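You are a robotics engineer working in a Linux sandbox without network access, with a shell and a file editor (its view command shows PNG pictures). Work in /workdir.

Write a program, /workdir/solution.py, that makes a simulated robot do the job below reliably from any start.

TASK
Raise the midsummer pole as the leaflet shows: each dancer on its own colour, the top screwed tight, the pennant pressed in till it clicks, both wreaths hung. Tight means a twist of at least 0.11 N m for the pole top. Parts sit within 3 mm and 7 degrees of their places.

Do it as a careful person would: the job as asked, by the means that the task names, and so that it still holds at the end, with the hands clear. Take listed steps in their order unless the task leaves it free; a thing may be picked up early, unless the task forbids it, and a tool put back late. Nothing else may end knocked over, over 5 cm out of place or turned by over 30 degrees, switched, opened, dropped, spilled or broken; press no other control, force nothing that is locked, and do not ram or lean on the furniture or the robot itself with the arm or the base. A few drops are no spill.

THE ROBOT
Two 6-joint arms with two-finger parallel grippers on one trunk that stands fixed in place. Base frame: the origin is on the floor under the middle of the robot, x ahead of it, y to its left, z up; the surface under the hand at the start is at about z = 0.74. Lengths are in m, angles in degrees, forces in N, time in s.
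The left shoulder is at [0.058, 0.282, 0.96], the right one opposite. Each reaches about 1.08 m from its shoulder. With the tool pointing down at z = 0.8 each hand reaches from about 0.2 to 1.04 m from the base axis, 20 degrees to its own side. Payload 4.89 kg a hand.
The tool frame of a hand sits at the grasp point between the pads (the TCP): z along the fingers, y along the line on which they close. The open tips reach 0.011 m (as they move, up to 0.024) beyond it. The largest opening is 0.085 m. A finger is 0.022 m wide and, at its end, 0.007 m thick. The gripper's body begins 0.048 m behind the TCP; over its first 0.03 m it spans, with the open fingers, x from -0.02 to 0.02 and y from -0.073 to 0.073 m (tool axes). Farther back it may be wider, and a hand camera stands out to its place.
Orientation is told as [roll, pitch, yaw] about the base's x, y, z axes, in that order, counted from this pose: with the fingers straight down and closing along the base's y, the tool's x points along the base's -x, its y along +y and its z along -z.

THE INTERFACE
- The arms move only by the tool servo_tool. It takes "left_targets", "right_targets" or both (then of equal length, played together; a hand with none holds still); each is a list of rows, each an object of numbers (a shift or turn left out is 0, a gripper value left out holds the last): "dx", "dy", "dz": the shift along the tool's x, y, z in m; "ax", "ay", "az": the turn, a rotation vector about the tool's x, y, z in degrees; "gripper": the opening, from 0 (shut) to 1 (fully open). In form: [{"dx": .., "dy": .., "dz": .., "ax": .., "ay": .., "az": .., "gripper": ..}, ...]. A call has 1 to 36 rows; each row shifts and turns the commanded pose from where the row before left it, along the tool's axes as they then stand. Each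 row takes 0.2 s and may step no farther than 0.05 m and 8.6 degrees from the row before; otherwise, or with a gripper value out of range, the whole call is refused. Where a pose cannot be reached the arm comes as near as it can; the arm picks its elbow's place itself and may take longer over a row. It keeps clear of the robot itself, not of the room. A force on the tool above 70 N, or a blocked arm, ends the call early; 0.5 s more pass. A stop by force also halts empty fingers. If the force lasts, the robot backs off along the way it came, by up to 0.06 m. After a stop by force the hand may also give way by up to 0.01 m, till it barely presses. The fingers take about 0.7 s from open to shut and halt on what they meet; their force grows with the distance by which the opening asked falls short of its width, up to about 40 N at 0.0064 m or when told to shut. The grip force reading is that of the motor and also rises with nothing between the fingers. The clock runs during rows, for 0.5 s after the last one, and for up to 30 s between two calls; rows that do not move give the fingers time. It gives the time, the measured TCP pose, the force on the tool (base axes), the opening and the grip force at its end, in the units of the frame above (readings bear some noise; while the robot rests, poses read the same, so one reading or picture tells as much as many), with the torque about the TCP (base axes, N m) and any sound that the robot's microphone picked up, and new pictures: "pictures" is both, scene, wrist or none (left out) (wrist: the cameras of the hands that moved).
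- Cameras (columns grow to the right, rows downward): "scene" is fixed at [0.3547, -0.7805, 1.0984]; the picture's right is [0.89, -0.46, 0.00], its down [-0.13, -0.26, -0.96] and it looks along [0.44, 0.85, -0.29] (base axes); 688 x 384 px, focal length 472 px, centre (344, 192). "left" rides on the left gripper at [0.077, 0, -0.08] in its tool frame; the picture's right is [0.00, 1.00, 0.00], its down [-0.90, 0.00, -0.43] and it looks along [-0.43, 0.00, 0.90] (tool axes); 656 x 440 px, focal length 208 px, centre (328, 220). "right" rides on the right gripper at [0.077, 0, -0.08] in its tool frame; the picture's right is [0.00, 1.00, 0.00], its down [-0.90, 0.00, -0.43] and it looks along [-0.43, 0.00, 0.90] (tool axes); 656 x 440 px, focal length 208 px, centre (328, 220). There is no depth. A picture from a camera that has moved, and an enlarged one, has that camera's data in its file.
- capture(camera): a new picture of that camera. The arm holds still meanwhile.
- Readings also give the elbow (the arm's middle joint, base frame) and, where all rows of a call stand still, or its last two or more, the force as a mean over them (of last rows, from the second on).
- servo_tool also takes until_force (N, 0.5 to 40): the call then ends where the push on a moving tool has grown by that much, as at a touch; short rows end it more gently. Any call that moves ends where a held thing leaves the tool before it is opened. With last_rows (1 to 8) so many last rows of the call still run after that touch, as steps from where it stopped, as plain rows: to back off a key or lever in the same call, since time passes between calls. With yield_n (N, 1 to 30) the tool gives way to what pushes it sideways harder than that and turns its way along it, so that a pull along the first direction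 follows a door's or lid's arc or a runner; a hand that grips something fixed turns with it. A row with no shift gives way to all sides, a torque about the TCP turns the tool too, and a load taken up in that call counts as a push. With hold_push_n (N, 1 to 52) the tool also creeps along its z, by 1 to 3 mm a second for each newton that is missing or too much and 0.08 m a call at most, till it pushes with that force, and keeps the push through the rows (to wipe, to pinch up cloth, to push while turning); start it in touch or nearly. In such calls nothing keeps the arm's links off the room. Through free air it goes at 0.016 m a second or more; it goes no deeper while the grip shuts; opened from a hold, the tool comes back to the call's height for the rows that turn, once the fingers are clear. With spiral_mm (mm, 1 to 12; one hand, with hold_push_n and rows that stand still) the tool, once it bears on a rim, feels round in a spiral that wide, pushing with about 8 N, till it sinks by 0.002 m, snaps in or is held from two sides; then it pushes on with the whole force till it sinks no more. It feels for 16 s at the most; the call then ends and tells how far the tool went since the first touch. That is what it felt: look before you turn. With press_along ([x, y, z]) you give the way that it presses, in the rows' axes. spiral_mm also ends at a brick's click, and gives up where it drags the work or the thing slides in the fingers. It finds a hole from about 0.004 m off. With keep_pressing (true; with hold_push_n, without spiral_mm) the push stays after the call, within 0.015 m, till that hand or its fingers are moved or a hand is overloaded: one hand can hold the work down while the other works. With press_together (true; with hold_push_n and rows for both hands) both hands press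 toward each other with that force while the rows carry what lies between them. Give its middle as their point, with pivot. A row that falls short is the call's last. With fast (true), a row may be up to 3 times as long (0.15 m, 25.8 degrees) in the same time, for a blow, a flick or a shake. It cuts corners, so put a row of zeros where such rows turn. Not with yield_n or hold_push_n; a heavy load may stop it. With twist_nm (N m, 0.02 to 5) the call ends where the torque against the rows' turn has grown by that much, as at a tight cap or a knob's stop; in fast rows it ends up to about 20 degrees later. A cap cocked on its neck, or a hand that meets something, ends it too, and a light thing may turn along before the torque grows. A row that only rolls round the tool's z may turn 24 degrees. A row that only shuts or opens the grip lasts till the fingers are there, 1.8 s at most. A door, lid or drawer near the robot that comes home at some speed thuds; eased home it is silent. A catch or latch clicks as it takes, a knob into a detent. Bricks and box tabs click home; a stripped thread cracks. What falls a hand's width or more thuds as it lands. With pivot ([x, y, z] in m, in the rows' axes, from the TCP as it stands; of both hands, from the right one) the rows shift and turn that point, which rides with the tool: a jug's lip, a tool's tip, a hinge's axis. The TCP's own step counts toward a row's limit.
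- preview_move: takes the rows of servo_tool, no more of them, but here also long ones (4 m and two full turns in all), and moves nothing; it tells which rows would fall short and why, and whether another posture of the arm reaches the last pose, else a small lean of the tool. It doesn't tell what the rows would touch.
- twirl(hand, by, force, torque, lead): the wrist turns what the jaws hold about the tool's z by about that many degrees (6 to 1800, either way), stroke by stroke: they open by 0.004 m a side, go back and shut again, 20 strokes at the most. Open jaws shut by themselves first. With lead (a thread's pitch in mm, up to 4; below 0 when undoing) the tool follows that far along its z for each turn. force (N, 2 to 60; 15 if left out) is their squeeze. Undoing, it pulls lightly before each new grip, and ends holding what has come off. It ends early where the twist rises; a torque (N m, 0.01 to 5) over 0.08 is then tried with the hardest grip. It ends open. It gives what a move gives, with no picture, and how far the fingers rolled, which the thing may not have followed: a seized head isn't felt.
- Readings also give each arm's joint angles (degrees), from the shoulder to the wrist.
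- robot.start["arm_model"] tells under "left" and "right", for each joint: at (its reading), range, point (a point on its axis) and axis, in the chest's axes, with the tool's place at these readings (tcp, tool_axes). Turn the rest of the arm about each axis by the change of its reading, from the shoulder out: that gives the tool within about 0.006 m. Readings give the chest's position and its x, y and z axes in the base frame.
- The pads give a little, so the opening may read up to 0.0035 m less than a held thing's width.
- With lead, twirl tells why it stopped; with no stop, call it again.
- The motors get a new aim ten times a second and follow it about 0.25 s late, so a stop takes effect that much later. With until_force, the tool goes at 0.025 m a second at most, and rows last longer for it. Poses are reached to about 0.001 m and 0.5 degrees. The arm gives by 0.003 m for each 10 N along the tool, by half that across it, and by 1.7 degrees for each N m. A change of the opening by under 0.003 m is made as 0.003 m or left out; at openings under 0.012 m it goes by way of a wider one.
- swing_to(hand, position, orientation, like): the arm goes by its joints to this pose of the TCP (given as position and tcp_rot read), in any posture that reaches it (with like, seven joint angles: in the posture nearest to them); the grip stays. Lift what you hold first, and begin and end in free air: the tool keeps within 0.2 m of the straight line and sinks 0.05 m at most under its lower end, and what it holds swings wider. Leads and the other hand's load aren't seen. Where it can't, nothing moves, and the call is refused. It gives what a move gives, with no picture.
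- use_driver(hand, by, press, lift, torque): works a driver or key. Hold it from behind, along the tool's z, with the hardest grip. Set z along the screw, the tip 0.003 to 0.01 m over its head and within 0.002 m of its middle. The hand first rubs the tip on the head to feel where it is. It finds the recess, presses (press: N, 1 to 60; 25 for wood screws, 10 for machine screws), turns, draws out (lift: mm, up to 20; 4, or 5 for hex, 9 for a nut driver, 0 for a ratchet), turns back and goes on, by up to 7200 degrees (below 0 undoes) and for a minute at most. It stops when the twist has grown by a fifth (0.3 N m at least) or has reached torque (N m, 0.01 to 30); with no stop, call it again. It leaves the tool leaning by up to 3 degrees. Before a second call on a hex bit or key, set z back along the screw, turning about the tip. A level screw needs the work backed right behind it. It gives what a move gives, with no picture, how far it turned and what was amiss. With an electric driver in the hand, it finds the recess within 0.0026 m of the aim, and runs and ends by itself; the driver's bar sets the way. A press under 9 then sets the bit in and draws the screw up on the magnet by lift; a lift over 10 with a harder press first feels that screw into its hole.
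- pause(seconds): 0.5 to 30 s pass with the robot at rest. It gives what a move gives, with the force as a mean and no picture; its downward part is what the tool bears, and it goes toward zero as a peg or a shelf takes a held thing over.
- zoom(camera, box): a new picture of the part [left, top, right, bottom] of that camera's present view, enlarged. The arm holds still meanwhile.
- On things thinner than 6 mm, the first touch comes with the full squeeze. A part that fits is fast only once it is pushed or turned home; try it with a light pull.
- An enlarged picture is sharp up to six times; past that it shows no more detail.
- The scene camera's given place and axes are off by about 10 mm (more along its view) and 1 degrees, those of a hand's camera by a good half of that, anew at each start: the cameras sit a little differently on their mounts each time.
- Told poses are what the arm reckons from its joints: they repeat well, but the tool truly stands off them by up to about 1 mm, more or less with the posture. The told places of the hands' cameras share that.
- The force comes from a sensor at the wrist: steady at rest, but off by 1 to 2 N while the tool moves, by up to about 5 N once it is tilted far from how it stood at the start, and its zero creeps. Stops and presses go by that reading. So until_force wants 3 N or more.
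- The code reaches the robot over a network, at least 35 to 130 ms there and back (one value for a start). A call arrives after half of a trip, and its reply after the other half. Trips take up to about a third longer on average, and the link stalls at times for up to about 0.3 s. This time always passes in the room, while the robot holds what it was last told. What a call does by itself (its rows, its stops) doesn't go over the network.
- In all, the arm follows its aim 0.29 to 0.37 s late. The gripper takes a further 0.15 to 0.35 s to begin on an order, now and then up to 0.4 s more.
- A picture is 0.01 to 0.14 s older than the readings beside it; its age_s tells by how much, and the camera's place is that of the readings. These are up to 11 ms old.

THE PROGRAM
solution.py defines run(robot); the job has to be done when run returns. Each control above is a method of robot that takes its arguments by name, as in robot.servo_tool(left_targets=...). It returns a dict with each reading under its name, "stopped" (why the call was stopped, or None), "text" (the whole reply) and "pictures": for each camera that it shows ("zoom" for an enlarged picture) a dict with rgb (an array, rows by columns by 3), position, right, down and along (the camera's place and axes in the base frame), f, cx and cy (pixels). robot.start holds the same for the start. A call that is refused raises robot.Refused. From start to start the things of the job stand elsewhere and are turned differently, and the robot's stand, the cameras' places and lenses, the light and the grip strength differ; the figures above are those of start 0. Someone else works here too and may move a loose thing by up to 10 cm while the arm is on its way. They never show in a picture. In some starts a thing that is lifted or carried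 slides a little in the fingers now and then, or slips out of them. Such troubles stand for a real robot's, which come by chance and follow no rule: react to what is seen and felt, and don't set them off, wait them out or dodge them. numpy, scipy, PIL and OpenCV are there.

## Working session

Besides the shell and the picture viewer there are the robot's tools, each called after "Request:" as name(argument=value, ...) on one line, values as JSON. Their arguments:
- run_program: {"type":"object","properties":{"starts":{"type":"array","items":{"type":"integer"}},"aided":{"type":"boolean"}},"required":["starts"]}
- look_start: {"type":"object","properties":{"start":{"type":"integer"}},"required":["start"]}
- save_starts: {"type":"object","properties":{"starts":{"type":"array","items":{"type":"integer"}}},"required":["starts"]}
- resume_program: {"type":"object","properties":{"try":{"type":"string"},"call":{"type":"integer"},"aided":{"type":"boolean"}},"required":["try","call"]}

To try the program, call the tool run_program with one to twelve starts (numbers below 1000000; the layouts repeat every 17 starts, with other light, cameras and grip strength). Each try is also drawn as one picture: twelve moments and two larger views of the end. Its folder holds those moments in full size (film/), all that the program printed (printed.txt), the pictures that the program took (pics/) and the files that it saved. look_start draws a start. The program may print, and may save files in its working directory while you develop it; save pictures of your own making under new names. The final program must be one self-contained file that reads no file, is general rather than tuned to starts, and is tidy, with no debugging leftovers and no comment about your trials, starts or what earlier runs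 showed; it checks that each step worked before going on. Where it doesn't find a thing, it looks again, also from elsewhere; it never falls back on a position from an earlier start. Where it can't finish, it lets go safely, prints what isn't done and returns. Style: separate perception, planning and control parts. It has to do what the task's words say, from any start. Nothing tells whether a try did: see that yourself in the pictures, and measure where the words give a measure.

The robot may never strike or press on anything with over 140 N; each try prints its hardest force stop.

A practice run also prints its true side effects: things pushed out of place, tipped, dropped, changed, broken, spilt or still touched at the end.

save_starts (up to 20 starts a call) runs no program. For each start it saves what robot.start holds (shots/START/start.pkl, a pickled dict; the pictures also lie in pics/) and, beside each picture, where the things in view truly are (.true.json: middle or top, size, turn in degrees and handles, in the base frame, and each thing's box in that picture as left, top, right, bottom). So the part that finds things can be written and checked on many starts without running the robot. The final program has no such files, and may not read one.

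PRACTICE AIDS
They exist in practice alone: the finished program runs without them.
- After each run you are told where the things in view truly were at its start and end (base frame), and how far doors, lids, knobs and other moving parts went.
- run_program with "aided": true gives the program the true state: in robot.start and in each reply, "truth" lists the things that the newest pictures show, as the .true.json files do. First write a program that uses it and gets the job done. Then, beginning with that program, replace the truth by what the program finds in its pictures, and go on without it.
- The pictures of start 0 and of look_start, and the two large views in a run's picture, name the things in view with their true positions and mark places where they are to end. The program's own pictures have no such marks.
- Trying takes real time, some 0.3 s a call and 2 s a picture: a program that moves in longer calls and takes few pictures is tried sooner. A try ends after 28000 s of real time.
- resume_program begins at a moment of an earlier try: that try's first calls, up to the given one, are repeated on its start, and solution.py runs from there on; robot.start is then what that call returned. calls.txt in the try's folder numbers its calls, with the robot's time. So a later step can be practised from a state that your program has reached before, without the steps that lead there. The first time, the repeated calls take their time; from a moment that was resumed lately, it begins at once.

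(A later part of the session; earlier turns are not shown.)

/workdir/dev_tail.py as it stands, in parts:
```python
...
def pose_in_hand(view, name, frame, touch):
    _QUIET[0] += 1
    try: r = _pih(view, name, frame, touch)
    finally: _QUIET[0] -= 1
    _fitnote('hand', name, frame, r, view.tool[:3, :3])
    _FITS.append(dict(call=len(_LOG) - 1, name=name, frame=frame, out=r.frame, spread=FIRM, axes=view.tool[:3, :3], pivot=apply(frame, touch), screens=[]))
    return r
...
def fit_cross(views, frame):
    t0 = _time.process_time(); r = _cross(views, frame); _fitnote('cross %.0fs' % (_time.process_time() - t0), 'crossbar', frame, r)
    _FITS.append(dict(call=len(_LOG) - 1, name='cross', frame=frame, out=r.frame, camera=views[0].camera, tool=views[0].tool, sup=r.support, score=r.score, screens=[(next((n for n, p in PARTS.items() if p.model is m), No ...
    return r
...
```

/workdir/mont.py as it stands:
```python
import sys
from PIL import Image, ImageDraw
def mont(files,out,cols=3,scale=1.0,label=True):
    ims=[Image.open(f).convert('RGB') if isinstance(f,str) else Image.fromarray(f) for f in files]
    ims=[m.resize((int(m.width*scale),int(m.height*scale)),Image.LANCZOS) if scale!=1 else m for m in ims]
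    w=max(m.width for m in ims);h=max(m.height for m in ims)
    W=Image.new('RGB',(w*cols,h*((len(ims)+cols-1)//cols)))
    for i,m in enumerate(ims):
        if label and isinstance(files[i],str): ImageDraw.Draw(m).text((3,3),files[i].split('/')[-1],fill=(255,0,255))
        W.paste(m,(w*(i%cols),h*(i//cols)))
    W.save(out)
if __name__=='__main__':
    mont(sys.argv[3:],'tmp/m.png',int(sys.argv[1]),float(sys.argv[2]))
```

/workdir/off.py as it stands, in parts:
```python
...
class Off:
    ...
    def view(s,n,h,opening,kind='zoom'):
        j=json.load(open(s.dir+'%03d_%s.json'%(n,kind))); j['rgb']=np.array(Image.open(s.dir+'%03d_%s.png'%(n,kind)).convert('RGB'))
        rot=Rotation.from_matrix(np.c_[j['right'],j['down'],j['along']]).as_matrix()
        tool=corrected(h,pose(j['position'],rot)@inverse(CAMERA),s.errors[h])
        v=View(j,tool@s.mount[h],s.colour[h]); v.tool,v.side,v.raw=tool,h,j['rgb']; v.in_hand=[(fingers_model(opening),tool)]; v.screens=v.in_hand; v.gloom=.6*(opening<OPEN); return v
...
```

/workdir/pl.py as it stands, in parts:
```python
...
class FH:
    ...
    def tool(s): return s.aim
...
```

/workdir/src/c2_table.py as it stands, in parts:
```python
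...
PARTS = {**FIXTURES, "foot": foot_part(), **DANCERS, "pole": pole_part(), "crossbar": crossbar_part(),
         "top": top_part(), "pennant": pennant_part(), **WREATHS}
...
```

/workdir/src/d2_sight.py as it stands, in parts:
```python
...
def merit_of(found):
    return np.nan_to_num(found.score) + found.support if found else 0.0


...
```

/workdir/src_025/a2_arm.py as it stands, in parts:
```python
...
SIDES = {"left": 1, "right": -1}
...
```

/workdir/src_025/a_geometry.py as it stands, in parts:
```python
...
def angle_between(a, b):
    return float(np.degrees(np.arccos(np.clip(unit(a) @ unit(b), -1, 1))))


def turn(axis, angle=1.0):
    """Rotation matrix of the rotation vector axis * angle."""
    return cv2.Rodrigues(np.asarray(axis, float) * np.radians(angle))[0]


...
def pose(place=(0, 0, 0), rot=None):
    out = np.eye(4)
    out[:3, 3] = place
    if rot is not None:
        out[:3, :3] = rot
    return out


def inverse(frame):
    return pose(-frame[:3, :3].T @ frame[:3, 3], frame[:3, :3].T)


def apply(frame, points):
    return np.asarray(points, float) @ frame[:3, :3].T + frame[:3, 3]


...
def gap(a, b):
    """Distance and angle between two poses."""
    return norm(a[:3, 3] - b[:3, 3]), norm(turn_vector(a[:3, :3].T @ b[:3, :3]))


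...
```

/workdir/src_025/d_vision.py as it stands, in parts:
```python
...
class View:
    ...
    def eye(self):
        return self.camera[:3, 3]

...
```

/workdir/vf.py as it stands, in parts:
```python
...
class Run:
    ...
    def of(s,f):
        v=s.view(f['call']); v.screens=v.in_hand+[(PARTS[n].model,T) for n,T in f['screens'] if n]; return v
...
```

```bash
cd /workdir; grep -l "fit_in pennant carry([0-9.]* [a-z]* w6 c3" runs/*/trace.txt; for f in $(grep -l "fit_in pennant carry([0-9.]* [a-z]* w6 c3" runs/*/trace.txt); do echo == $f; grep -n "fit_in pennant\|MISHAP\|press_pennant" $f | cut -c1-150; done; for d in runs/026_*; do echo $d; cat $d/printed.txt; done
```

```text
runs/020_start5/trace.txt
runs/022_start10/trace.txt
runs/022_start11/trace.txt
runs/022_start13/trace.txt
runs/022_start8/trace.txt
runs/022_start9/trace.txt
runs/025_start10/trace.txt
runs/025_start13/trace.txt
runs/025_start9/trace.txt
== runs/020_start5/trace.txt
100:  92  254.2         MISHAP the purple dancer slipped out of the fingers
124: 118  312.9         MISHAP the white dancer slipped out of the fingers
182: 181  445.2         MISHAP the red dancer slipped out of the fingers
294: 313  705.2         MISHAP the pole slipped out of the fingers
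461: 538 1212.4 fit_in pennant carry(2.8 right w6 c0.0 tilt0 sp16 goal[720 21 964])
473: 549 1241.7         MISHAP the pennant slipped out of the fingers
485: 562 1262.0 fit_in pennant carry(3.3 right w6 c3.0 tilt90 sp16 goal[720 22 964])
499: 569 1293.3     MISHAP the fingers missed the pennant
510: 584 1317.8 fit_in pennant carry(4.8 right w6 c3.0 tilt90 sp16 goal[720 22 964])
517: 591 1340.2     MISHAP the fingers missed the pennant
528: 609 1368.5 fit_in pennant carry(6.3 right w6 c3.0 tilt90 sp16 goal[720 22 964])
535: 617 1390.7     MISHAP the fingers missed the pennant
553: 642 1444.2     MISHAP the fingers missed the pennant
571: 668 1501.2     MISHAP the fingers missed the pennant
== runs/022_start10/trace.txt
287: 341  728.9 fit_in pennant carry(2.6 right w6 c0.0 tilt0 sp16 goal[751 0 962])
299: 354  764.1         MISHAP the pennant slipped out of the fingers
319: 374  811.0 fit_in pennant carry(3.3 right w6 c3.0 tilt90 sp16 goal[751 1 961])
381: 492  986.1     MISHAP the pennant does not go in
397: 514 1023.1 fit_in pennant carry(3.3 right w6 c3.0 tilt90 sp16 goal[750 1 961])
459: 639 1204.8     MISHAP the pennant does not go in
475: 664 1244.8 fit_in pennant carry(3.3 right w6 c3.0 tilt90 sp16 goal[750 1 961])
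537: 786 1424.7     MISHAP the pennant does not go in
553: 810 1463.3 fit_in pennant carry(3.3 right w6 c3.0 tilt90 sp16 goal[750 1 961])
615: 927 1632.2     MISHAP the pennant does not go in
631: 949 1668.4 fit_in pennant carry(3.3 right w6 c3.0 tilt90 sp16 goal[750 0 961])
693:1069 1842.5     MISHAP the pennant does not go in
709:1090 1878.2 fit_in pennant carry(3.3 right w6 c3.0 tilt90 sp16 goal[749 -0 961])
771:1213 2059.9     MISHAP the pennant does not go in
787:1238 2098.5 fit_in pennant carry(3.3 right w6 c3.0 tilt90 sp16 goal[751 2 961])
800:1249 2126.0 fit_in pennant carry(3.3 right w6 c3.0 tilt90 sp16 goal[751 2 961])
862:1374 2324.7     MISHAP the pennant does not go in
== runs/022_start11/trace.txt
139: 140  330.1       MISHAP the white dancer slipped out of the fingers
244: 255  551.1       MISHAP the crossbar is not where it was
368: 417  904.5 fit_in pennant carry(2.5 right w6 c0.0 tilt0 sp16 goal[720 8 963])
379: 428  931.9         MISHAP the pennant slipped out of the fingers
400: 448  978.7 fit_in pennant carry(5.0 right w6 c3.0 tilt90 sp16 goal[720 8 963])
462: 570 1180.5     MISHAP the pennant does not go in
478: 593 1223.4 fit_in pennant carry(5.2 right w6 c3.0 tilt90 sp16 goal[719 7 963])
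540: 715 1409.1     MISHAP the pennant does not go in
556: 737 1450.8 fit_in pennant carry(5.3 right w6 c3.0 tilt90 sp16 goal[719 7 963])
618: 857 1630.0     MISHAP the pennant does not go in
634: 881 1674.5 fit_in pennant carry(5.4 right w6 c3.0 tilt90 sp16 goal[719 7 963])
696:1003 1846.4     MISHAP the pennant does not go in
712:1025 1888.2 fit_in pennant carry(5.4 right w6 c3.0 tilt90 sp16 goal[718 7 963])
774:1150 2072.3     MISHAP the pennant does not go in
778:1153 2082.8       MISHAP the pennant slipped out of the fingers
798:1177 2136.2 fit_in pennant carry(5.3 right w6 c3.0 tilt90 sp16 goal[719 7 963])
860:1298 2310.3     MISHAP the pennant does not go in
== runs/022_start13/trace.txt
160: 162  381.2       MISHAP the blue dancer slipped out of the fingers
249: 267  598.5         MISHAP the top slipped out of the fingers
356: 406  877.6 fit_in pennant carry(2.8 right w6 c0.0 tilt0 sp16 goal[719 1 963])
368: 418  908.6         MISHAP the pennant slipped out of the fingers
388: 440  959.8 fit_in pennant carry(3.6 right w6 c3.0 tilt90 sp16 goal[719 1 963])
450: 556 1140.7     MISHAP the pennant does not go in
466: 581 1182.8 fit_in pennant carry(3.6 right w6 c3.0 tilt90 sp16 goal[718 1 963])
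528: 706 1371.0     MISHAP the pennant does not go in
544: 729 1411.1 fit_in pennant carry(3.6 right w6 c3.0 tilt90 sp16 goal[719 1 963])
606: 851 1596.7     MISHAP the pennant does not go in
622: 874 1637.6 fit_in pennant carry(3.6 right w6 c3.0 tilt90 sp16 goal[718 1 963])
684: 994 1820.9     MISHAP the pennant does not go in
700:1016 1860.5 fit_in pennant carry(3.6 right w6 c3.0 tilt90 sp16 goal[719 1 963])
762:1131 2037.8     MISHAP the pennant does not go in
778:1153 2078.2 fit_in pennant carry(3.6 right w6 c3.0 tilt90 sp16 goal[718 1 963])
840:1269 2265.8     MISHAP the pennant does not go in
856:1292 2305.7 fit_in pennant carry(3.6 right w6 c3.0 tilt90 sp16 goal[718 1 963])
918:1413 2485.5     MISHAP the pennant does not go in
== runs/022_start8/trace.txt
140: 143  353.8       MISHAP the yellow dancer slipped out of the fingers
247: 252  628.2         MISHAP the left wreath slipped out of the fingers
292: 302  749.4         MISHAP the right wreath slipped out of the fingers
415: 470 1112.1 fit_in pennant carry(2.8 right w6 c0.0 tilt0 sp16 goal[729 -10 963])
427: 482 1145.7         MISHAP the pennant slipped out of the fingers
502: 570 1394.0 fit_in pennant carry(6.3 right w6 c3.0 tilt90 sp16 goal[729 -10 963])
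553: 666 1549.2 fit_in pennant carry(1.1 right w6 c0.0 tilt0 sp16 goal[729 -10 963])
579: 705 1625.1 press_pennant
624: 762 1734.2       MISHAP the right wreath slipped out of the fingers
669: 811 1844.3       MISHAP the right wreath slipped out of the fingers
== runs/022_start9/trace.txt
231: 260  562.1         MISHAP the top slipped out of the fingers
310: 372  814.5 fit_in pennant carry(2.5 right w6 c0.0 tilt0 sp16 goal[750 -0 963])
322: 385  846.5         MISHAP the pennant slipped out of the fingers
410: 498 1122.9 fit_in pennant carry(3.5 right w6 c3.0 tilt90 sp16 goal[750 0 963])
478: 622 1300.2     MISHAP the pennant does not go in
494: 648 1342.8 fit_in pennant carry(3.5 right w6 c3.0 tilt90 sp16 goal[749 -0 963])
556: 769 1518.9     MISHAP the pennant does not go in
572: 791 1556.6 fit_in pennant carry(3.5 right w6 c3.0 tilt90 sp16 goal[749 -0 963])
634: 900 1719.2     MISHAP the pennant does not go in
650: 925 1760.2 fit_in pennant carry(3.5 right w6 c3.0 tilt90 sp16 goal[749 -0 963])
712:1053 1944.4     MISHAP the pennant does not go in
728:1078 1985.2 fit_in pennant carry(3.6 right w6 c3.0 tilt90 sp16 goal[749 -0 963])
790:1203 2167.7     MISHAP the pennant does not go in
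806:1225 2205.7 fit_in pennant carry(3.6 right w6 c3.0 tilt90 sp16 goal[748 0 962])
868:1343 2377.6     MISHAP the pennant does not go in
== runs/025_start10/trace.txt
278: 329  697.8 fit_in pennant carry(2.6 right w6 c0.0 tilt0 sp16 goal[751 1 961])
290: 339  724.1         MISHAP the pennant slipped out of the fingers
311: 362  769.5 fit_in pennant carry(3.5 right w6 c3.0 tilt90 sp16 goal[751 1 961])
336: 386  827.3 fit_in pennant carry(0.8 left w6 c0.0 tilt0 sp16 goal[750 0 961])
360: 409  869.1 press_pennant
== runs/025_start13/trace.txt
267: 312  690.0 fit_in pennant carry(2.8 right w6 c0.0 tilt0 sp16 goal[719 -0 963])
279: 323  715.1         MISHAP the pennant slipped out of the fingers
299: 349  768.6 fit_in pennant carry(4.7 right w6 c3.0 tilt90 sp16 goal[719 1 963])
342: 423  880.1 fit_in pennant carry(0.4 left w6 c0.0 tilt0 sp16 goal[719 -1 963])
366: 447  924.0 press_pennant
411: 503 1024.8       MISHAP the right wreath slipped out of the fingers
== runs/025_start9/trace.txt
281: 335  725.2 fit_in pennant carry(2.6 right w6 c0.0 tilt0 sp16 goal[752 -3 963])
293: 347  755.8         MISHAP the pennant slipped out of the fingers
437: 521 1258.2 fit_in pennant carry(3.7 right w6 c3.0 tilt90 sp16 goal[752 -3 963])
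449: 531 1284.5 fit_in pennant carry(3.7 right w6 c3.0 tilt90 sp16 goal[752 -3 963])
468: 552 1326.5 fit_in pennant carry(0.8 left w6 c0.0 tilt0 sp16 goal[751 -3 963])
486: 577 1372.0 press_pennant
runs/026_start102
Mishap: the purple dancer slipped out of the fingers
Mishap: the purple dancer slipped out of the fingers
Mishap: the left arm was held up
The pole stands.
runs/026_start120
Mishap: the foot is not where it was
The pole stands.
runs/026_start138
Mishap: the crossbar slipped out of the fingers
Mishap: the crossbar is not where it was
Mishap: the pennant is not in its place
The pole stands.
runs/026_start156
Mishap: the foot is not where it was
The pole stands.
runs/026_start174
Mishap: the pennant slipped out of the fingers
Mishap: the pennant is not in its place
Mishap: no hand can bring the pennant to its place
Mishap: no hand can bring the pennant to its place
Mishap: no hand can bring the pennant to its place
Mishap: no hand can bring the pennant to its place
Mishap: no hand can bring the pennant to its place
Mishap: no hand can bring the pennant to its place
Mishap: no hand can bring the pennant to its place
Mishap: no hand can bring the pennant to its place
Mishap: no hand can bring the pennant to its place
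Mishap: no hand can bring the pennant to its place
Mishap: no hand can bring the pennant to its place
Mishap: no hand can bring the pennant to its place
Mishap: no hand can bring the pennant to its place
Not done: fitting the pennant, fitting the left wreath, fitting the right wreath, pressing the pennant home
runs/026_start192
The pole stands.
runs/026_start210
Mishap: the crossbar slipped out of the fingers
The pole stands.
runs/026_start228
Mishap: the crossbar slipped out of the fingers
Mishap: the pennant slipped out of the fingers
Mishap: no hand can bring the pennant to its place
Mishap: no hand can bring the pennant to its place
Mishap: no hand can bring the pennant to its place
Mishap: no hand can bring the pennant to its place
Mishap: no hand can bring the pennant to its place
Mishap: no hand can bring the pennant to its place
Mishap: no hand can bring the pennant to its place
Mishap: no hand can bring the pennant to its place
Mishap: no hand can bring the pennant to its place
Mishap: no hand can bring the pennant to its place
Mishap: no hand can bring the pennant to its place
Mishap: no hand can bring the pennant to its place
Mishap: no hand can bring the pennant to its place
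Not done: fitting the pennant, fitting the left wreath, fitting the right wreath, pressing the pennant home
runs/026_start246
Mishap: the white dancer slipped out of the fingers
Mishap: the white dancer is not where it seemed to be
Mishap: the white dancer is nowhere to be seen
Mishap: the white dancer is nowhere to be seen
Mishap: the white dancer is nowhere to be seen
Mishap: the white dancer is nowhere to be seen
Mishap: the white dancer is nowhere to be seen
Not done: fitting the purple dancer, fitting the red dancer, fitting the blue dancer, fitting the yellow dancer, fitting the white dancer, fitting the pole, fitting the crossbar, fitting the top, fitting the pennant, fitting the left wreath, fitting the right wreath, turning the purple dancer outward, turning the red dancer outward, turning the blue dancer outward, turning the yellow dancer outward, turning the white dancer outward, tightening the top, pressing the pennant home
runs/026_start264
Mishap: the red dancer slipped out of the fingers
Mishap: the red dancer slipped out of the fingers
Mishap: the right wreath is not in its place
Mishap: the right wreath is not in its place
Mishap: the right wreath slipped out of the fingers
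Mishap: no hand can bring the right wreath to its place
Mishap: no hand can bring the right wreath to its place
Mishap: no hand can bring the right wreath to its place
Mishap: no hand can bring the right wreath to its place
Mishap: no hand can bring the right wreath to its place
Mishap: no hand can bring the right wreath to its place
Mishap: no hand can bring the right wreath to its place
Mishap: no hand can bring the right wreath to its place
Mishap: no hand can bring the right wreath to its place
Mishap: no hand can bring the right wreath to its place
Not done: fitting the right wreath
runs/026_start282
The pole stands.
runs/026_start300
The pole stands.
```

```bash
cd /workdir; cat t44.py; cat off.py
```

```text
exec(open('t41.py').read().split("O=Off")[0])
pieces=[]; M=Model
def grab(*p): pieces.extend(p); return None
G['Model']=grab; pole_model(); n=len(pieces); crossbar_model(); G['Model']=M
bare=Model(*[placed(p,(0,0,-SHOULDER/MM)) for p in pieces[1:2]],*pieces[n:])
def pins(f): p=apply(f,np.array([(-.08,0,.006),(.08,0,.006)])); return p[np.argsort(p[:,1])]*1e3
SP=(.003,.003,.0007,2.5,1.5,2.5)
for name in sys.argv[1:]:
    R=Run(name); print(name); up=None
    for f in R.fits:
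        if f['name']=='crossbar' and f['spread'][:2]==(.005,.005) and f['spread'][3]==.7:
            v=R.of(f); v.gloom=.6; v.screens=v.in_hand+[(PARTS[n].model,T) for n,T in f['screens'] if n and n!='pole']
            if up is None: up=f['frame']
            piv=apply(up,(0,0,.0125-.172))
            starts=[turned(up,turn(X,a)@turn(Y,b),piv) for a in (0,1.5,-1.5,3,-3) for b in (0,1.5,-1.5)]
            r=max((fit([v],bare,s,SP,COARSE[1:],pivot=piv) for s in starts),key=lambda f:f.support+f.proof)
            k=int(v.eye[1]>up[1,3])
            print(' ',f['call'],'down' if v.tool[2,2]<-.7 else 'side','old',pins(f['out'])[k],'%.2f'%f['sup'],'new-old',pins(r.frame)[k]-pins(f['out'])[k],turn_vector(r.frame[:3,:3]@up[:3,:3].T),'%.2f/%.2f'%(r.support,r.proof),flush=True)
# offline views of a run without log.pkl (told camera poses only)
from vf import *
import json
class Off:
    def __init__(s,name,foot,sets):
        s.dir=f'/workdir/runs/{name}/pics/'; s.mount={h:CAMERA for h in SIDES}; s.errors={h:np.zeros(6) for h in SIDES}; s.colour={}
        for h in SIDES:
            first=sorted(glob.glob(s.dir+'0[01]*_%s.png'%h))[2]; n=int(first.split('/')[-1][:3])-1
            s.colour[h]=np.median(np.array(Image.open(s.dir+'%03d_zoom.png'%n).convert('RGB'))[100:380,130:530].reshape(-1,3),axis=0)
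        for k,(h,ns) in enumerate(sets.items()):
            S=[]
            for n in ns:
                v=s.view(n,h,OPEN); sc=Scene(); f=find([v],sc,'foot',around(foot[:3,3],.09))
                f=f and fit_part([v],'foot',f.frame,(.015,.015,.015,2,2,2),COARSE)
                if f and f.support>.4: S.append((v.tool,inverse(v.camera)@f.frame))
            r=calibrate(h,S,foot,.0002)
            if r: s.mount[h],s.errors[h],F=r; d=inverse(CAMERA)@r[0]; print(h,len(S),d[:3,3]*1e3,turn_vector(d[:3,:3]),r[1],F[:3,3]*1e3)
            else: print(h,'no calibration',len(S))
    def view(s,n,h,opening,kind='zoom'):
        j=json.load(open(s.dir+'%03d_%s.json'%(n,kind))); j['rgb']=np.array(Image.open(s.dir+'%03d_%s.png'%(n,kind)).convert('RGB'))
        rot=Rotation.from_matrix(np.c_[j['right'],j['down'],j['along']]).as_matrix()
        tool=corrected(h,pose(j['position'],rot)@inverse(CAMERA),s.errors[h])
        v=View(j,tool@s.mount[h],s.colour[h]); v.tool,v.side,v.raw=tool,h,j['rgb']; v.in_hand=[(fingers_model(opening),tool)]; v.screens=v.in_hand; v.gloom=.6*(opening<OPEN); return v
if __name__=='__main__':
    print(list(SIDES))
    a,b=SIDES
    O=Off('026_start264',pose((.816,.025,.74),turn(Z,135)),{a:(22,25,28,31,34,37,40),b:(45,48,51,54,57,60,62)})
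    pickle.dump(vars(O),open('tmp/off264.pkl','wb'))
```

```bash
cd /workdir; cat > t46.py <<'EOF'
from vf import *
import time
def pins(f): p=apply(f,np.array([(-.08,0,.006),(.08,0,.006)])); return p[np.argsort(p[:,1])]*1e3
np.set_printoptions(precision=1,suppress=True)
for name in sys.argv[1:]:
    R=Run(name); print(name)
    for f in R.fits:
        if f['name']=='crossbar' and f['spread'][:2]==(.005,.005) and f['spread'][3]==.7:
            v=R.of(f); v.gloom=.6; v.screens=v.in_hand+[(PARTS[n].model,T) for n,T in f['screens'] if n and n!='pole']
            t=time.time(); r=fit_cross([v],f['frame'])
            k=int(v.eye[1]>r.frame[1,3])
            print(' ',f['call'],'down' if v.tool[2,2]<-.7 else 'side','%.2f'%f['sup'],'new-old',pins(r.frame)[k]-pins(f['out'])[k],'lean %.1f'%angle_between(r.frame[:3,2],Z),'%.2f/%.2f m%.2f'%(r.support,r.proof,merit_of(r)),'t%.1f'%(time.time()-t),flush=True)
EOF
export OMP_NUM_THREADS=1 OPENBLAS_NUM_THREADS=1; head -12 vf.py; timeout 300 python t46.py 025_start10 025_start13 > tmp/a.txt 2>&1 & timeout 300 python t46.py 025_start9 019_start18 > tmp/b.txt 2>&1; wait; cat tmp/a.txt tmp/b.txt
```

```text
# offline access to the fits of a run:  vf.py RUN call[:index] ...
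import sys,glob,pickle,numpy as np,cv2
from PIL import Image
from mont import mont
np.set_printoptions(precision=2,suppress=True,linewidth=160)
G=globals()
for _n in 'a_geometry a2_arm b_mesh c_parts c2_table d_vision d2_sight e_plan'.split(): exec(compile(open(f'/workdir/src/{_n}.py').read(),_n,'exec'),G)
from dev import overlay
class Run:
    def __init__(s,name):
        s.dir=glob.glob(f'/workdir/runs/{name}*')[0] if '_' not in name else f'/workdir/runs/{name}'; s.name=name
        vars(s).update(pickle.load(open(s.dir+'/log.pkl','rb'))); s.files={}
025_start10
  327 down 0.91 new-old [-0.4 -0.1  1.2] lean 0.1 0.96/0.97 m1.92 t3.8
  444 side 0.85 new-old [0.4 0.5 0.1] lean 0.0 0.78/0.72 m1.41 t2.5
  452 side 0.79 new-old [-0.2  0.2 -0.2] lean 0.3 0.78/0.76 m1.43 t2.1
  455 side 0.80 new-old [0.6 0.4 0.6] lean 0.5 0.75/0.72 m1.37 t1.9
  474 side 0.92 new-old [-2.8 -1.  -2.1] lean 0.8 0.88/0.86 m1.63 t2.4
  481 side 0.86 new-old [-2.5 -0.1 -1.6] lean 0.7 0.89/0.84 m1.62 t3.7
  484 side 0.92 new-old [-0.4  0.3 -0.4] lean 0.8 0.88/0.83 m1.58 t3.6
025_start13
  310 down 0.96 new-old [-0.1 -0.   0.1] lean 0.5 0.94/0.96 m1.89 t4.2
  476 side 0.82 new-old [-0.2  0.  -0.4] lean 0.2 0.86/0.85 m1.50 t3.0
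  484 side 0.89 new-old [-0.4 -0.  -0.2] lean 0.2 0.84/0.83 m1.46 t2.8
  487 side 0.86 new-old [ 0.1 -0.2  0.1] lean 0.4 0.84/0.83 m1.47 t1.9
  539 side 0.97 new-old [-0.6 -0.4 -0.4] lean 0.1 0.90/0.88 m1.63 t2.3
  546 side 0.94 new-old [0.2 0.1 0.2] lean 0.4 0.89/0.86 m1.61 t2.2
  549 side 0.91 new-old [0. 0. 0.] lean 0.5 0.87/0.84 m1.60 t2.4
025_start9
  333 down 0.99 new-old [-0.   0.1  0.2] lean 0.6 0.99/0.98 m1.93 t2.7
  609 side 0.81 new-old [-0.7  0.4 -0.5] lean 0.0 0.81/0.77 m1.44 t2.6
  614 side 0.80 new-old [-0.4  0.  -0.3] lean 0.3 0.82/0.82 m1.46 t2.5
  617 side 0.87 new-old [0.1 0.  0.1] lean 0.1 0.83/0.81 m1.44 t2.5
  635 side 0.95 new-old [-0.  -0.2 -0.2] lean 0.3 0.88/0.90 m1.63 t3.0
  642 side 0.93 new-old [-0.1 -0.2 -0.1] lean 0.2 0.90/0.85 m1.55 t3.2
  645 side 0.92 new-old [ 0.5 -0.2  0.5] lean 0.5 0.83/0.84 m1.49 t3.2
019_start18
  446 down 0.96 new-old [ 0.1 -0.  -0.4] lean 0.4 0.94/0.95 m1.88 t3.5
  505 side 0.55 new-old [-1.   0.3 -1.1] lean 0.2 0.72/0.76 m1.35 t2.0
  512 side 0.73 new-old [ 0.  -0.  -0.2] lean 0.1 0.77/0.79 m1.39 t2.1
  515 side 0.66 new-old [-0.4 -0.3 -0.3] lean 0.1 0.76/0.74 m1.40 t1.9
  533 side 0.86 new-old [-0.2 -0.8 -0.1] lean 0.1 0.82/0.74 m1.55 t2.3
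  541 side 0.86 new-old [ 0.5 -0.2  0.2] lean 0.3 0.85/0.79 m1.54 t2.3
  544 side 0.88 new-old [ 0.6 -0.4  0.7] lean 0.2 0.85/0.82 m1.51 t2.3
```

```bash
cd /workdir; grep -n "gripper" runs/026_start174/calls.txt | tail -40 | cut -c1-170 | head -5; wc -l runs/026_start174/calls.txt; sed -n 395,470p runs/026_start174/calls.txt | cut -c1-150; ls runs/026_start174/pics | grep png | sed -n 95,175p | tr '\n' ' '
```

```text
852 runs/026_start174/calls.txt
395 829.4 s servo_tool
396 831.0 s servo_tool
397 838.7 s servo_tool
398 840.1 s servo_tool
399 843.8 s servo_tool
400 845.8 s servo_tool
401 847.0 s servo_tool
402 848.1 s servo_tool
403 849.2 s servo_tool
404 850.4 s servo_tool
405 851.9 s servo_tool
406 863.9 s servo_tool
407 865.2 s servo_tool
408 869.0 s servo_tool
409 870.9 s servo_tool
410 872.1 s servo_tool
411 873.2 s servo_tool
412 874.4 s servo_tool
413 875.5 s servo_tool
414 876.9 s servo_tool
415 883.9 s servo_tool
416 885.2 s servo_tool
417 889.0 s servo_tool
418 890.9 s servo_tool
419 892.1 s servo_tool
420 893.2 s servo_tool
421 894.4 s servo_tool
422 895.5 s servo_tool
423 897.3 s servo_tool
424 904.1 s servo_tool
425 905.4 s servo_tool
426 906.8 s servo_tool
427 908.1 s servo_tool
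428 909.5 s servo_tool
429 910.8 s servo_tool
430 912.2 s servo_tool
431 913.1 s servo_tool
432 916.1 s servo_tool
433 917.4 s servo_tool
434 920.2 s servo_tool
435 925.8 s servo_tool
436 927.0 s servo_tool
437 927.1 s zoom
438 927.7 s zoom
439 928.2 s zoom
440 933.5 s servo_tool
441 934.8 s servo_tool
442 935.0 s zoom
443 937.0 s servo_tool
444 940.6 s servo_tool
445 941.9 s servo_tool
446 944.3 s servo_tool
447 946.0 s servo_tool
448 948.2 s pause
449 949.5 s servo_tool
450 953.1 s servo_tool
451 953.2 s zoom
452 953.4 s capture
453 957.0 s servo_tool
454 957.1 s zoom
455 957.3 s capture
456 961.5 s servo_tool
457 965.1 s servo_tool
458 966.2 s servo_tool
459 966.4 s zoom
460 966.5 s capture
461 970.3 s servo_tool
462 971.5 s servo_tool
463 971.6 s zoom
464 971.8 s capture
465 1004.7 s servo_tool
466 1008.9 s servo_tool
467 1009.1 s zoom
468 1013.1 s servo_tool
469 1014.3 s servo_tool
470 1014.4 s zoom
377_zoom.png 380_zoom.png 382_zoom.png 389_zoom.png 393_zoom.png 399_zoom.png 400_right.png 402_zoom.png 403_zoom.png 412_zoom.png 418_zoom.png 419_zoom.png 426_zoom.png 484_zoom.png 485_zoom.png 486_zoom.png 490_zoom.png 499_zoom.png 500_right.png 502_zoom.png 503_right.png 507_zoom.png 508_left.png 511_zoom.png 512_left.png 516_zoom.png 519_zoom.png 522_zoom.png 525_zoom.png 534_zoom.png 535_right.png 538_zoom.png 539_right.png 543_zoom.png 544_left.png 546_zoom.png 547_left.png 551_zoom.png 553_zoom.png 556_zoom.png 559_zoom.png 567_zoom.png 568_right.png 570_zoom.png 571_zoom.png 580_zoom.png 583_zoom.png 584_right.png 587_zoom.png 588_right.png 593_zoom.png 594_left.png 596_zoom.png 597_left.png 600_zoom.png 602_zoom.png 604_zoom.png 608_zoom.png 620_zoom.png 621_right.png 624_zoom.png 625_right.png 629_zoom.png 630_left.png 632_zoom.png 633_left.png 635_zoom.png 638_zoom.png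 640_zoom.png 643_zoom.png 654_zoom.png 655_right.png 658_zoom.png 659_right.png 664_zoom.png 665_left.png 668_zoom.png 669_left.png 672_zoom.png 674_zoom.png 676_zoom.png 
```

```bash
cd /workdir; ls runs/026_start174/pics | grep png | tr '\n' ' ' | cut -c1-1500; echo; sed -n 355,450p runs/026_start174/calls.txt | awk '{printf "%s:%s ",$1,substr($4,1,2)}'; P=runs/026_start174/pics; python mont.py 4 0.6 $P/377_zoom.png $P/380_zoom.png $P/382_zoom.png $P/389_zoom.png $P/393_zoom.png $P/399_zoom.png $P/402_zoom.png $P/403_zoom.png $P/412_zoom.png $P/418_zoom.png $P/419_zoom.png $P/426_zoom.png
```

```text
000_left.png 000_right.png 000_scene.png 001_left.png 002_right.png 006_zoom.png 007_right.png 009_zoom.png 010_right.png 014_zoom.png 015_left.png 018_zoom.png 019_left.png 022_zoom.png 025_zoom.png 029_zoom.png 032_zoom.png 035_zoom.png 038_zoom.png 042_zoom.png 048_zoom.png 051_zoom.png 055_zoom.png 058_zoom.png 061_zoom.png 063_zoom.png 066_zoom.png 071_zoom.png 079_zoom.png 085_zoom.png 092_zoom.png 100_zoom.png 106_zoom.png 114_zoom.png 115_zoom.png 117_zoom.png 118_zoom.png 127_zoom.png 128_zoom.png 132_zoom.png 143_zoom.png 150_zoom.png 157_zoom.png 159_zoom.png 161_zoom.png 162_zoom.png 170_zoom.png 171_zoom.png 175_zoom.png 177_zoom.png 189_zoom.png 199_zoom.png 203_zoom.png 210_zoom.png 211_zoom.png 213_zoom.png 214_zoom.png 223_zoom.png 224_zoom.png 227_zoom.png 238_zoom.png 240_zoom.png 242_zoom.png 245_zoom.png 253_zoom.png 254_zoom.png 256_zoom.png 257_zoom.png 266_zoom.png 267_zoom.png 270_zoom.png 272_zoom.png 284_zoom.png 289_zoom.png 296_zoom.png 297_zoom.png 299_zoom.png 300_zoom.png 308_zoom.png 309_zoom.png 312_zoom.png 323_zoom.png 326_zoom.png 333_zoom.png 338_zoom.png 344_zoom.png 352_zoom.png 353_zoom.png 355_zoom.png 356_zoom.png 364_zoom.png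 365_zoom.png 370_zoom.png 376_zoom.png 377_zoom.png 380_zoom.png 382_zoom.png 389_zoom.png 393_zoom.png 399_zoom.png 400_right.png 402_zoom.png 403_zoom.png 412_zoom.png 418_zoom.png 419_zoom.png 426_zoom.png 484_zoom.png 485_zoom.png 486_zoom.png 490_zoom.png 499_zoom.png 500_right.png 502_zoom.png 503_right.p

355:se 356:zo 357:ca 358:se 359:zo 360:zo 361:se 362:se 363:se 364:se 365:se 366:se 367:se 368:zo 369:se 370:se 371:se 372:se 373:se 374:zo 375:zo 376:se 377:se 378:se 379:se 380:se 381:zo 382:se 383:se 384:se 385:se 386:se 387:se 388:se 389:se 390:se 391:se 392:se 393:se 394:se 395:se 396:se 397:se 398:se 399:se 400:se 401:se 402:se 403:se 404:se 405:se 406:se 407:se 408:se 409:se 410:se 411:se 412:se 413:se 414:se 415:se 416:se 417:se 418:se 419:se 420:se 421:se 422:se 423:se 424:se 425:se 426:se 427:se 428:se 429:se 430:se 431:se 432:se 433:se 434:se 435:se 436:se 437:zo 438:zo 439:zo 440:se 441:se 442:zo 443:se 444:se 445:se 446:se 447:se 448:pa 449:se 450:se 
```

View /workdir/tmp/m.png

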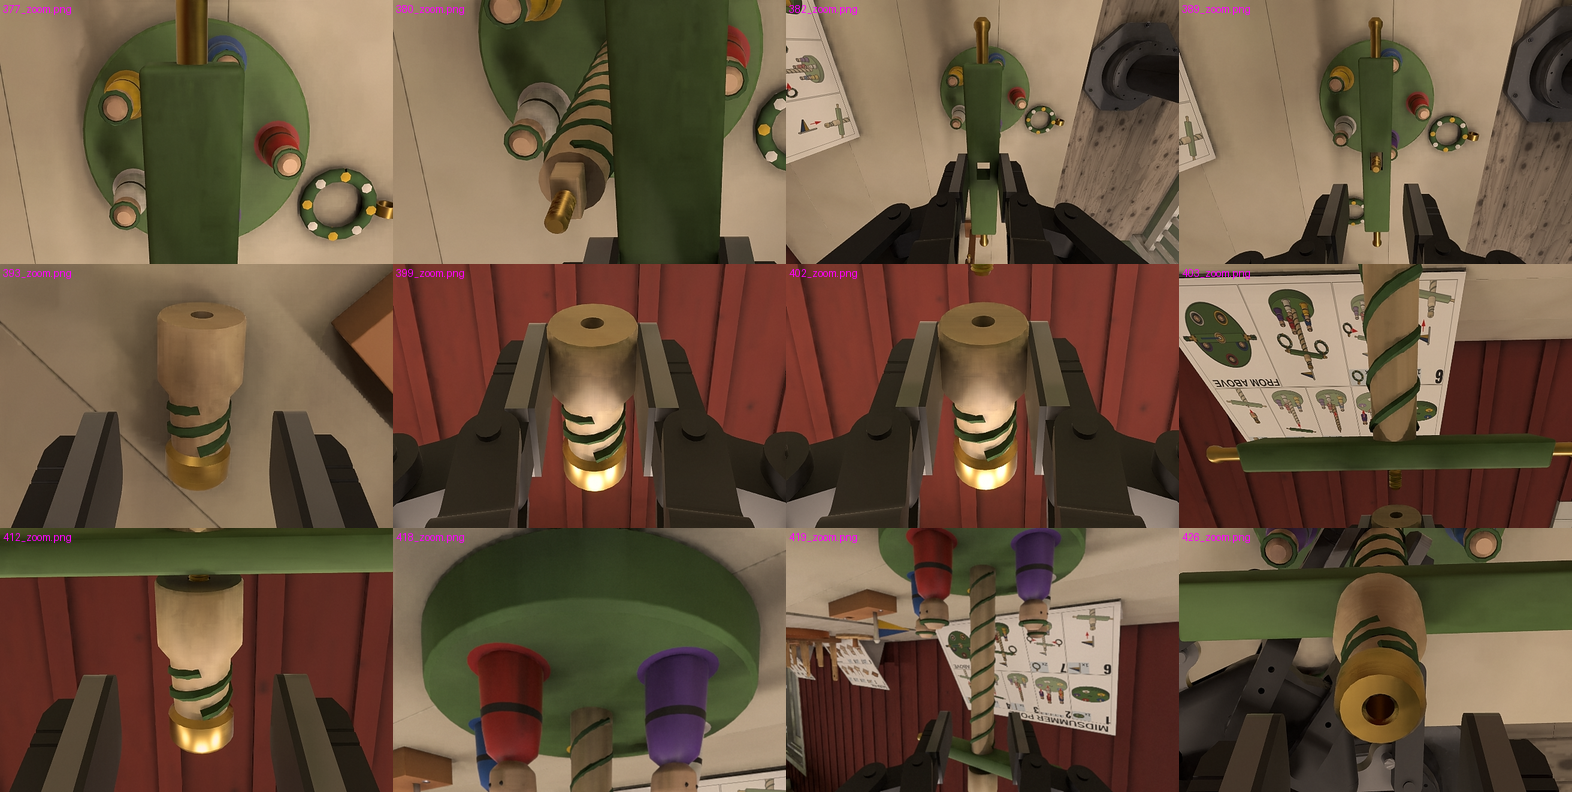

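```bash
cd /workdir; P=runs/026_start174/pics; python mont.py 3 0.8 $P/551_zoom.png $P/553_zoom.png $P/556_zoom.png $P/559_zoom.png $P/567_zoom.png $P/568_right.png $P/570_zoom.png $P/571_zoom.png $P/580_zoom.png; cat $P/571_zoom.json | head -c 600
```

```text
{"position": [0.6793, -0.0423, 0.9342], "right": [-0.0085, 1.0, -0.0004], "down": [-0.439, -0.0034, 0.8985], "along": [0.8984, 0.0078, 0.439], "f": 471.6, "cx": 333.9, "cy": 389.9, "age_s": 0.115}
```

View /workdir/tmp/m.png

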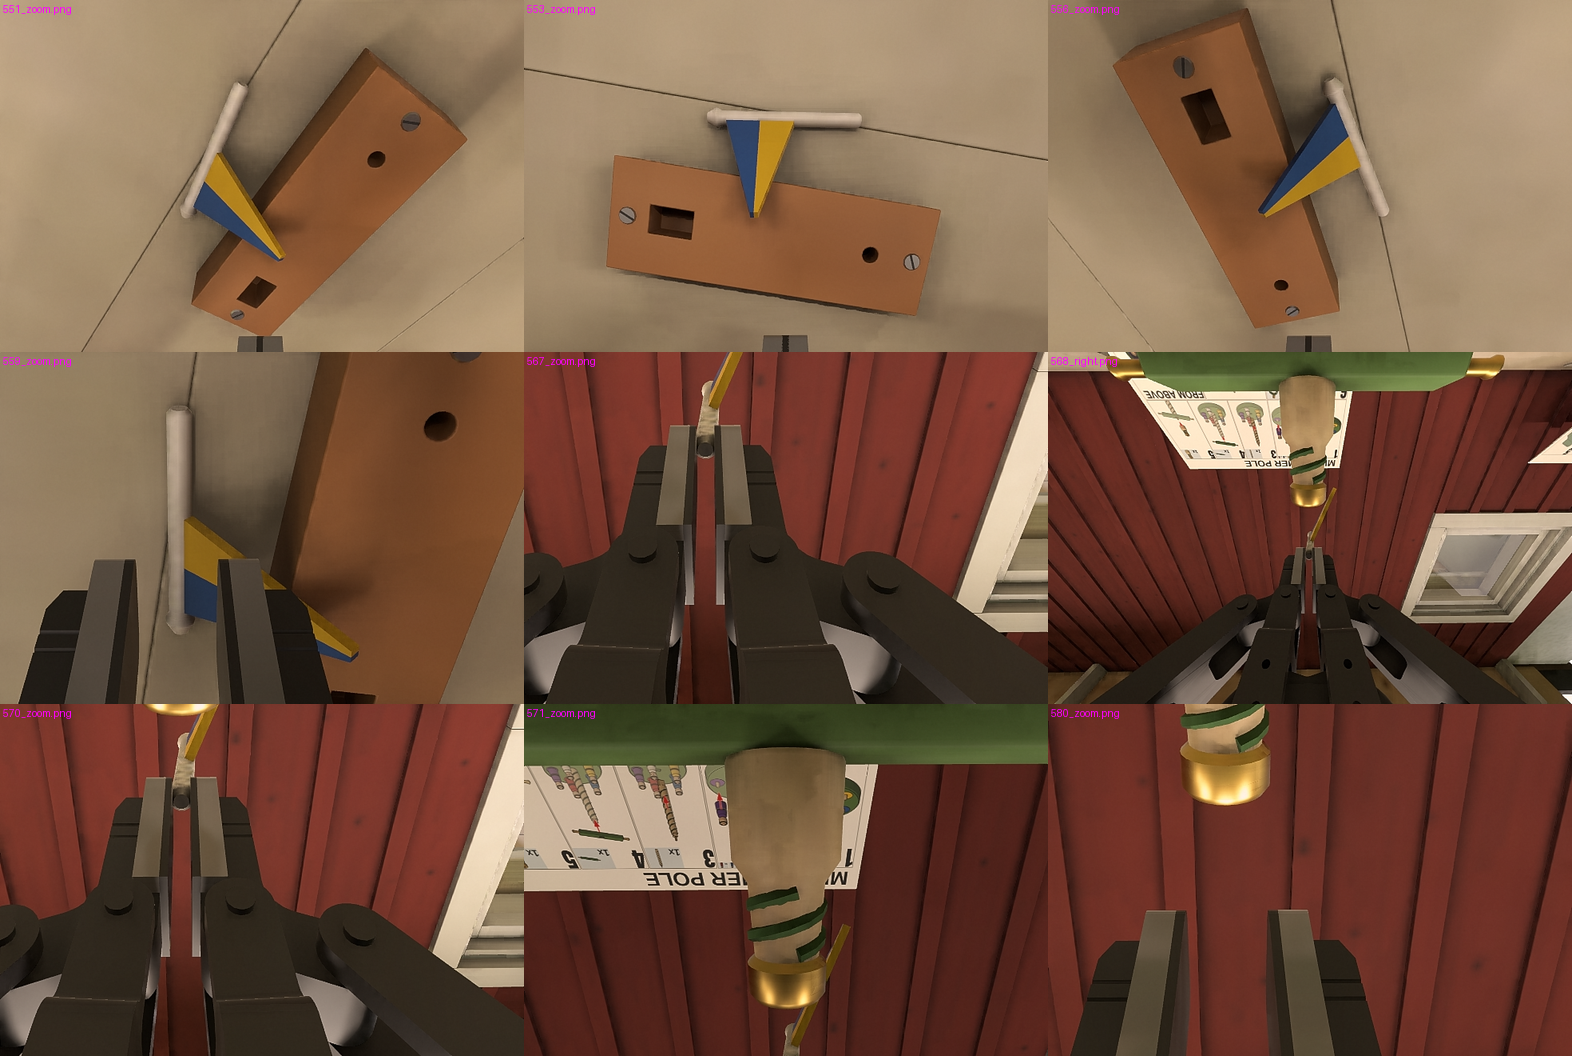

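```bash
cd /workdir; for f in runs/025_*/trace.txt runs/022_start8/trace.txt; do echo $f; grep "hand pennant" $f | cut -c1-140 | head -12; done; cat > t47.py <<'EOF'
from off import *
a,b=SIDES
print(a,b)
O=Off('026_start174',pose((.78,-.041,.74),turn(Z,90)),{})
for n in (559,567,570):
    v=O.view(n,'right',.006); print(n, v.tool[:3,3], v.tool[:3,2], v.tool[:3,0])
grips=PARTS['pennant'].lying_grips[0]
for n in (567,570):
  for g in grips:
   for tw in (0,40,-40,140,-140,180,90,-90):
    v=O.view(n,'right',.006)
    held=inverse(g.tool)@pose(rot=turn(Z,tw)); f=v.tool@held
    if f[2,2]<.5: continue
    r=pose_in_hand(v,'pennant',f,g.point)
    print(n,tw,'%.2f/%.2f sc %.2f'%(r.support,r.proof,r.score),gap(r.frame,f))
EOF
export OMP_NUM_THREADS=1 OPENBLAS_NUM_THREADS=1; timeout 200 python t47.py
```

```text
runs/025_start10/trace.txt
 373  810.6     ~ hand pennant sup 1.00/1.00 sc 0.06 at [750.0 -0.4 1002.6] d [-1.6 -0.3 -1.5] [-0.0 1.1 -0.3]
 376  814.4     ~ hand pennant sup 0.95/0.95 sc 0.06 at [751.0 0.7 990.2] d [0.0 -0.1 0.0] [0.0 0.0 -0.1]
 398  855.1     ~ hand pennant sup 0.98/0.98 sc 0.37 at [750.8 0.8 1001.5] d [-0.7 -0.7 -0.1] [0.2 -0.0 5.6]
 401  857.8     ~ hand pennant sup 1.00/1.00 sc 0.29 at [750.6 -0.2 990.5] d [-0.0 0.0 -0.0] [-0.1 0.0 -0.1]
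runs/025_start13/trace.txt
 359  794.4     ~ hand pennant sup 1.00/1.00 sc 0.01 at [716.3 -1.0 1004.0] d [-0.0 0.7 -3.7] [0.0 2.3 -0.0]
 362  797.7     ~ hand pennant sup 0.94/0.86 sc 0.01 at [718.8 1.2 992.7] d [-0.0 0.3 -0.0] [-0.0 -0.0 0.2]
 371  809.4     ~ hand pennant sup 0.94/0.96 sc 0.01 at [718.7 -0.5 992.7] d [0.0 0.0 -0.0] [-0.0 -0.0 0.1]
 380  821.3     ~ hand pennant sup 0.94/0.95 sc 0.00 at [719.0 -0.4 992.0] d [0.1 0.0 -0.0] [-0.0 -0.0 0.1]
 389  833.2     ~ hand pennant sup 0.94/0.86 sc 0.01 at [719.8 -1.0 992.2] d [0.1 0.6 -3.8] [0.0 2.3 -0.0]
 398  846.5     ~ hand pennant sup 0.94/0.95 sc 0.01 at [719.1 -0.3 992.4] d [0.0 0.3 -0.0] [-0.0 -0.0 0.3]
 408  859.3     ~ hand pennant sup 0.94/0.95 sc 0.01 at [718.4 -0.7 992.0] d [-0.0 0.0 -0.0] [-0.0 -0.0 -0.0]
 414  867.7     ~ hand pennant sup 1.00/1.00 sc 0.02 at [719.6 -0.4 992.4] d [0.0 0.0 -0.0] [-0.0 -0.0 0.0]
 435  906.4     ~ hand pennant sup 0.84/0.78 sc 0.42 at [719.0 0.0 1002.8] d [0.4 -0.2 0.0] [0.4 0.0 5.0]
 438  910.2     ~ hand pennant sup 0.97/0.96 sc 0.35 at [718.7 -0.0 993.3] d [0.6 -0.0 -1.0] [-0.1 1.4 0.0]
runs/025_start9/trace.txt
 516 1246.5     ~ hand pennant sup 0.82/0.75 sc 0.96 at [679.5 -215.3 773.1] d [6.1 -0.8 -4.8] [-0.8 5.9 0.7]
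 541 1311.6     ~ hand pennant sup 1.00/1.00 sc 0.01 at [751.3 -4.2 1004.2] d [-1.3 0.1 -1.2] [0.0 0.6 0.2]
 544 1315.7     ~ hand pennant sup 1.00/1.00 sc 0.02 at [751.8 -3.3 991.5] d [-0.0 -0.1 -0.0] [-0.0 -0.0 -0.1]
 565 1356.2     ~ hand pennant sup 0.96/0.93 sc 0.39 at [751.6 -2.7 1002.5] d [-0.0 0.2 -0.0] [-0.1 0.0 0.1]
 568 1358.7     ~ hand pennant sup 0.96/0.95 sc 0.32 at [751.4 -2.7 992.3] d [-0.1 0.0 -0.0] [-0.1 0.1 -0.1]
runs/022_start8/trace.txt
 581 1426.7     ~ hand pennant sup 1.00/1.00 sc -0.02 at [728.3 -9.4 1004.7] d [-1.7 0.6 -0.4] [-0.0 0.9 -0.1]
 584 1430.8     ~ hand pennant sup 1.00/1.00 sc -0.02 at [728.2 -10.5 992.3] d [-0.0 -0.0 0.0] [0.0 -0.0 -0.0]
 593 1443.2     ~ hand pennant sup 1.00/1.00 sc -0.01 at [728.7 -10.4 992.3] d [0.0 0.0 0.0] [0.0 -0.0 0.0]
 602 1456.2     ~ hand pennant sup 1.00/1.00 sc -0.01 at [728.7 -9.8 992.1] d [-0.1 -0.0 0.0] [-0.0 0.0 0.1]
 611 1468.6     ~ hand pennant sup 1.00/1.00 sc -0.02 at [729.1 -9.0 991.7] d [-1.7 0.5 -0.5] [0.0 1.1 -0.1]
 621 1484.3     ~ hand pennant sup 1.00/1.00 sc -0.01 at [728.6 -9.2 992.0] d [-0.0 0.1 0.0] [0.0 0.0 0.0]
 630 1497.1     ~ hand pennant sup 1.00/1.00 sc -0.02 at [729.4 -9.6 991.9] d [-0.0 0.0 0.0] [-0.0 0.0 -0.0]
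 639 1510.0     ~ hand pennant sup 0.90/0.84 sc -0.01 at [729.0 -10.4 991.4] d [0.7 -0.0 0.0] [0.0 0.0 -0.1]
 648 1522.3     ~ hand pennant sup 1.00/1.00 sc -0.01 at [727.0 -10.2 991.5] d [-0.5 0.6 -1.5] [0.0 2.4 -0.0]
 657 1536.2     ~ hand pennant sup 1.00/1.00 sc -0.02 at [729.4 -9.4 992.7] d [-0.0 -0.0 -0.0] [0.0 -0.0 -0.1]
 677 1576.8     ~ hand pennant sup 0.90/0.61 sc 0.69 at [728.2 -10.1 1003.3] d [0.3 0.4 -0.0] [-0.4 0.0 -5.7]
 680 1581.9     ~ hand pennant sup 0.98/0.98 sc 0.67 at [728.2 -9.0 994.1] d [-0.9 0.3 -1.6] [-0.2 -1.3 0.0]
left right
559 [ 0.76 -0.29  0.82] [ 0.  0. -1.] [-0.14  0.99  0.  ]
567 [ 0.76 -0.04  1.02] [1.   0.01 0.01] [ 0.01 -0.   -1.  ]
570 [ 0.76 -0.04  1.01] [1.   0.01 0.01] [ 0.01 -0.   -1.  ]
567 0 0.69/0.44 sc -0.07 (0.016200127785555716, 6.623458696107098)
567 40 0.00/0.00 sc 0.00 (0.00013864060903791912, 5.002561941751444)
567 -40 0.00/0.00 sc 0.00 (8.177552651334136e-05, 0.07232736844781348)
567 140 0.07/0.13 sc 0.04 (0.000561197340427427, 5.005736869548339)
567 -140 0.10/0.16 sc 0.04 (0.0007062570371461562, 9.965836020587403)
567 180 0.38/0.30 sc 0.05 (0.0005059149194274131, 5.560516078935159)
567 90 0.62/0.47 sc -0.09 (0.0112737538224936, 13.862389634829656)
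567 -90 0.00/0.00 sc 0.00 (0.00010890252871096322, 0.049897112060969154)
570 0 0.69/0.44 sc -0.07 (0.01657934344360788, 7.0695760979507725)
570 40 0.00/0.00 sc 0.00 (0.00015800815951060124, 5.002601342673781)
570 -40 0.00/0.00 sc 0.00 (0.0001796695124699886, 0.2219572181634533)
570 140 0.06/0.09 sc 0.04 (0.0005549056771014405, 5.007184653699438)
570 -140 0.10/0.13 sc 0.04 (0.0007135550884504836, 9.966770223081468)
570 180 0.32/0.23 sc 0.06 (0.0005102271004347015, 5.581124588622291)
570 90 0.00/0.00 sc 0.00 (0.0001811641348215593, 0.16523562114853657)
570 -90 0.62/0.45 sc -0.08 (0.011478043685416859, 15.112133819475563)
```

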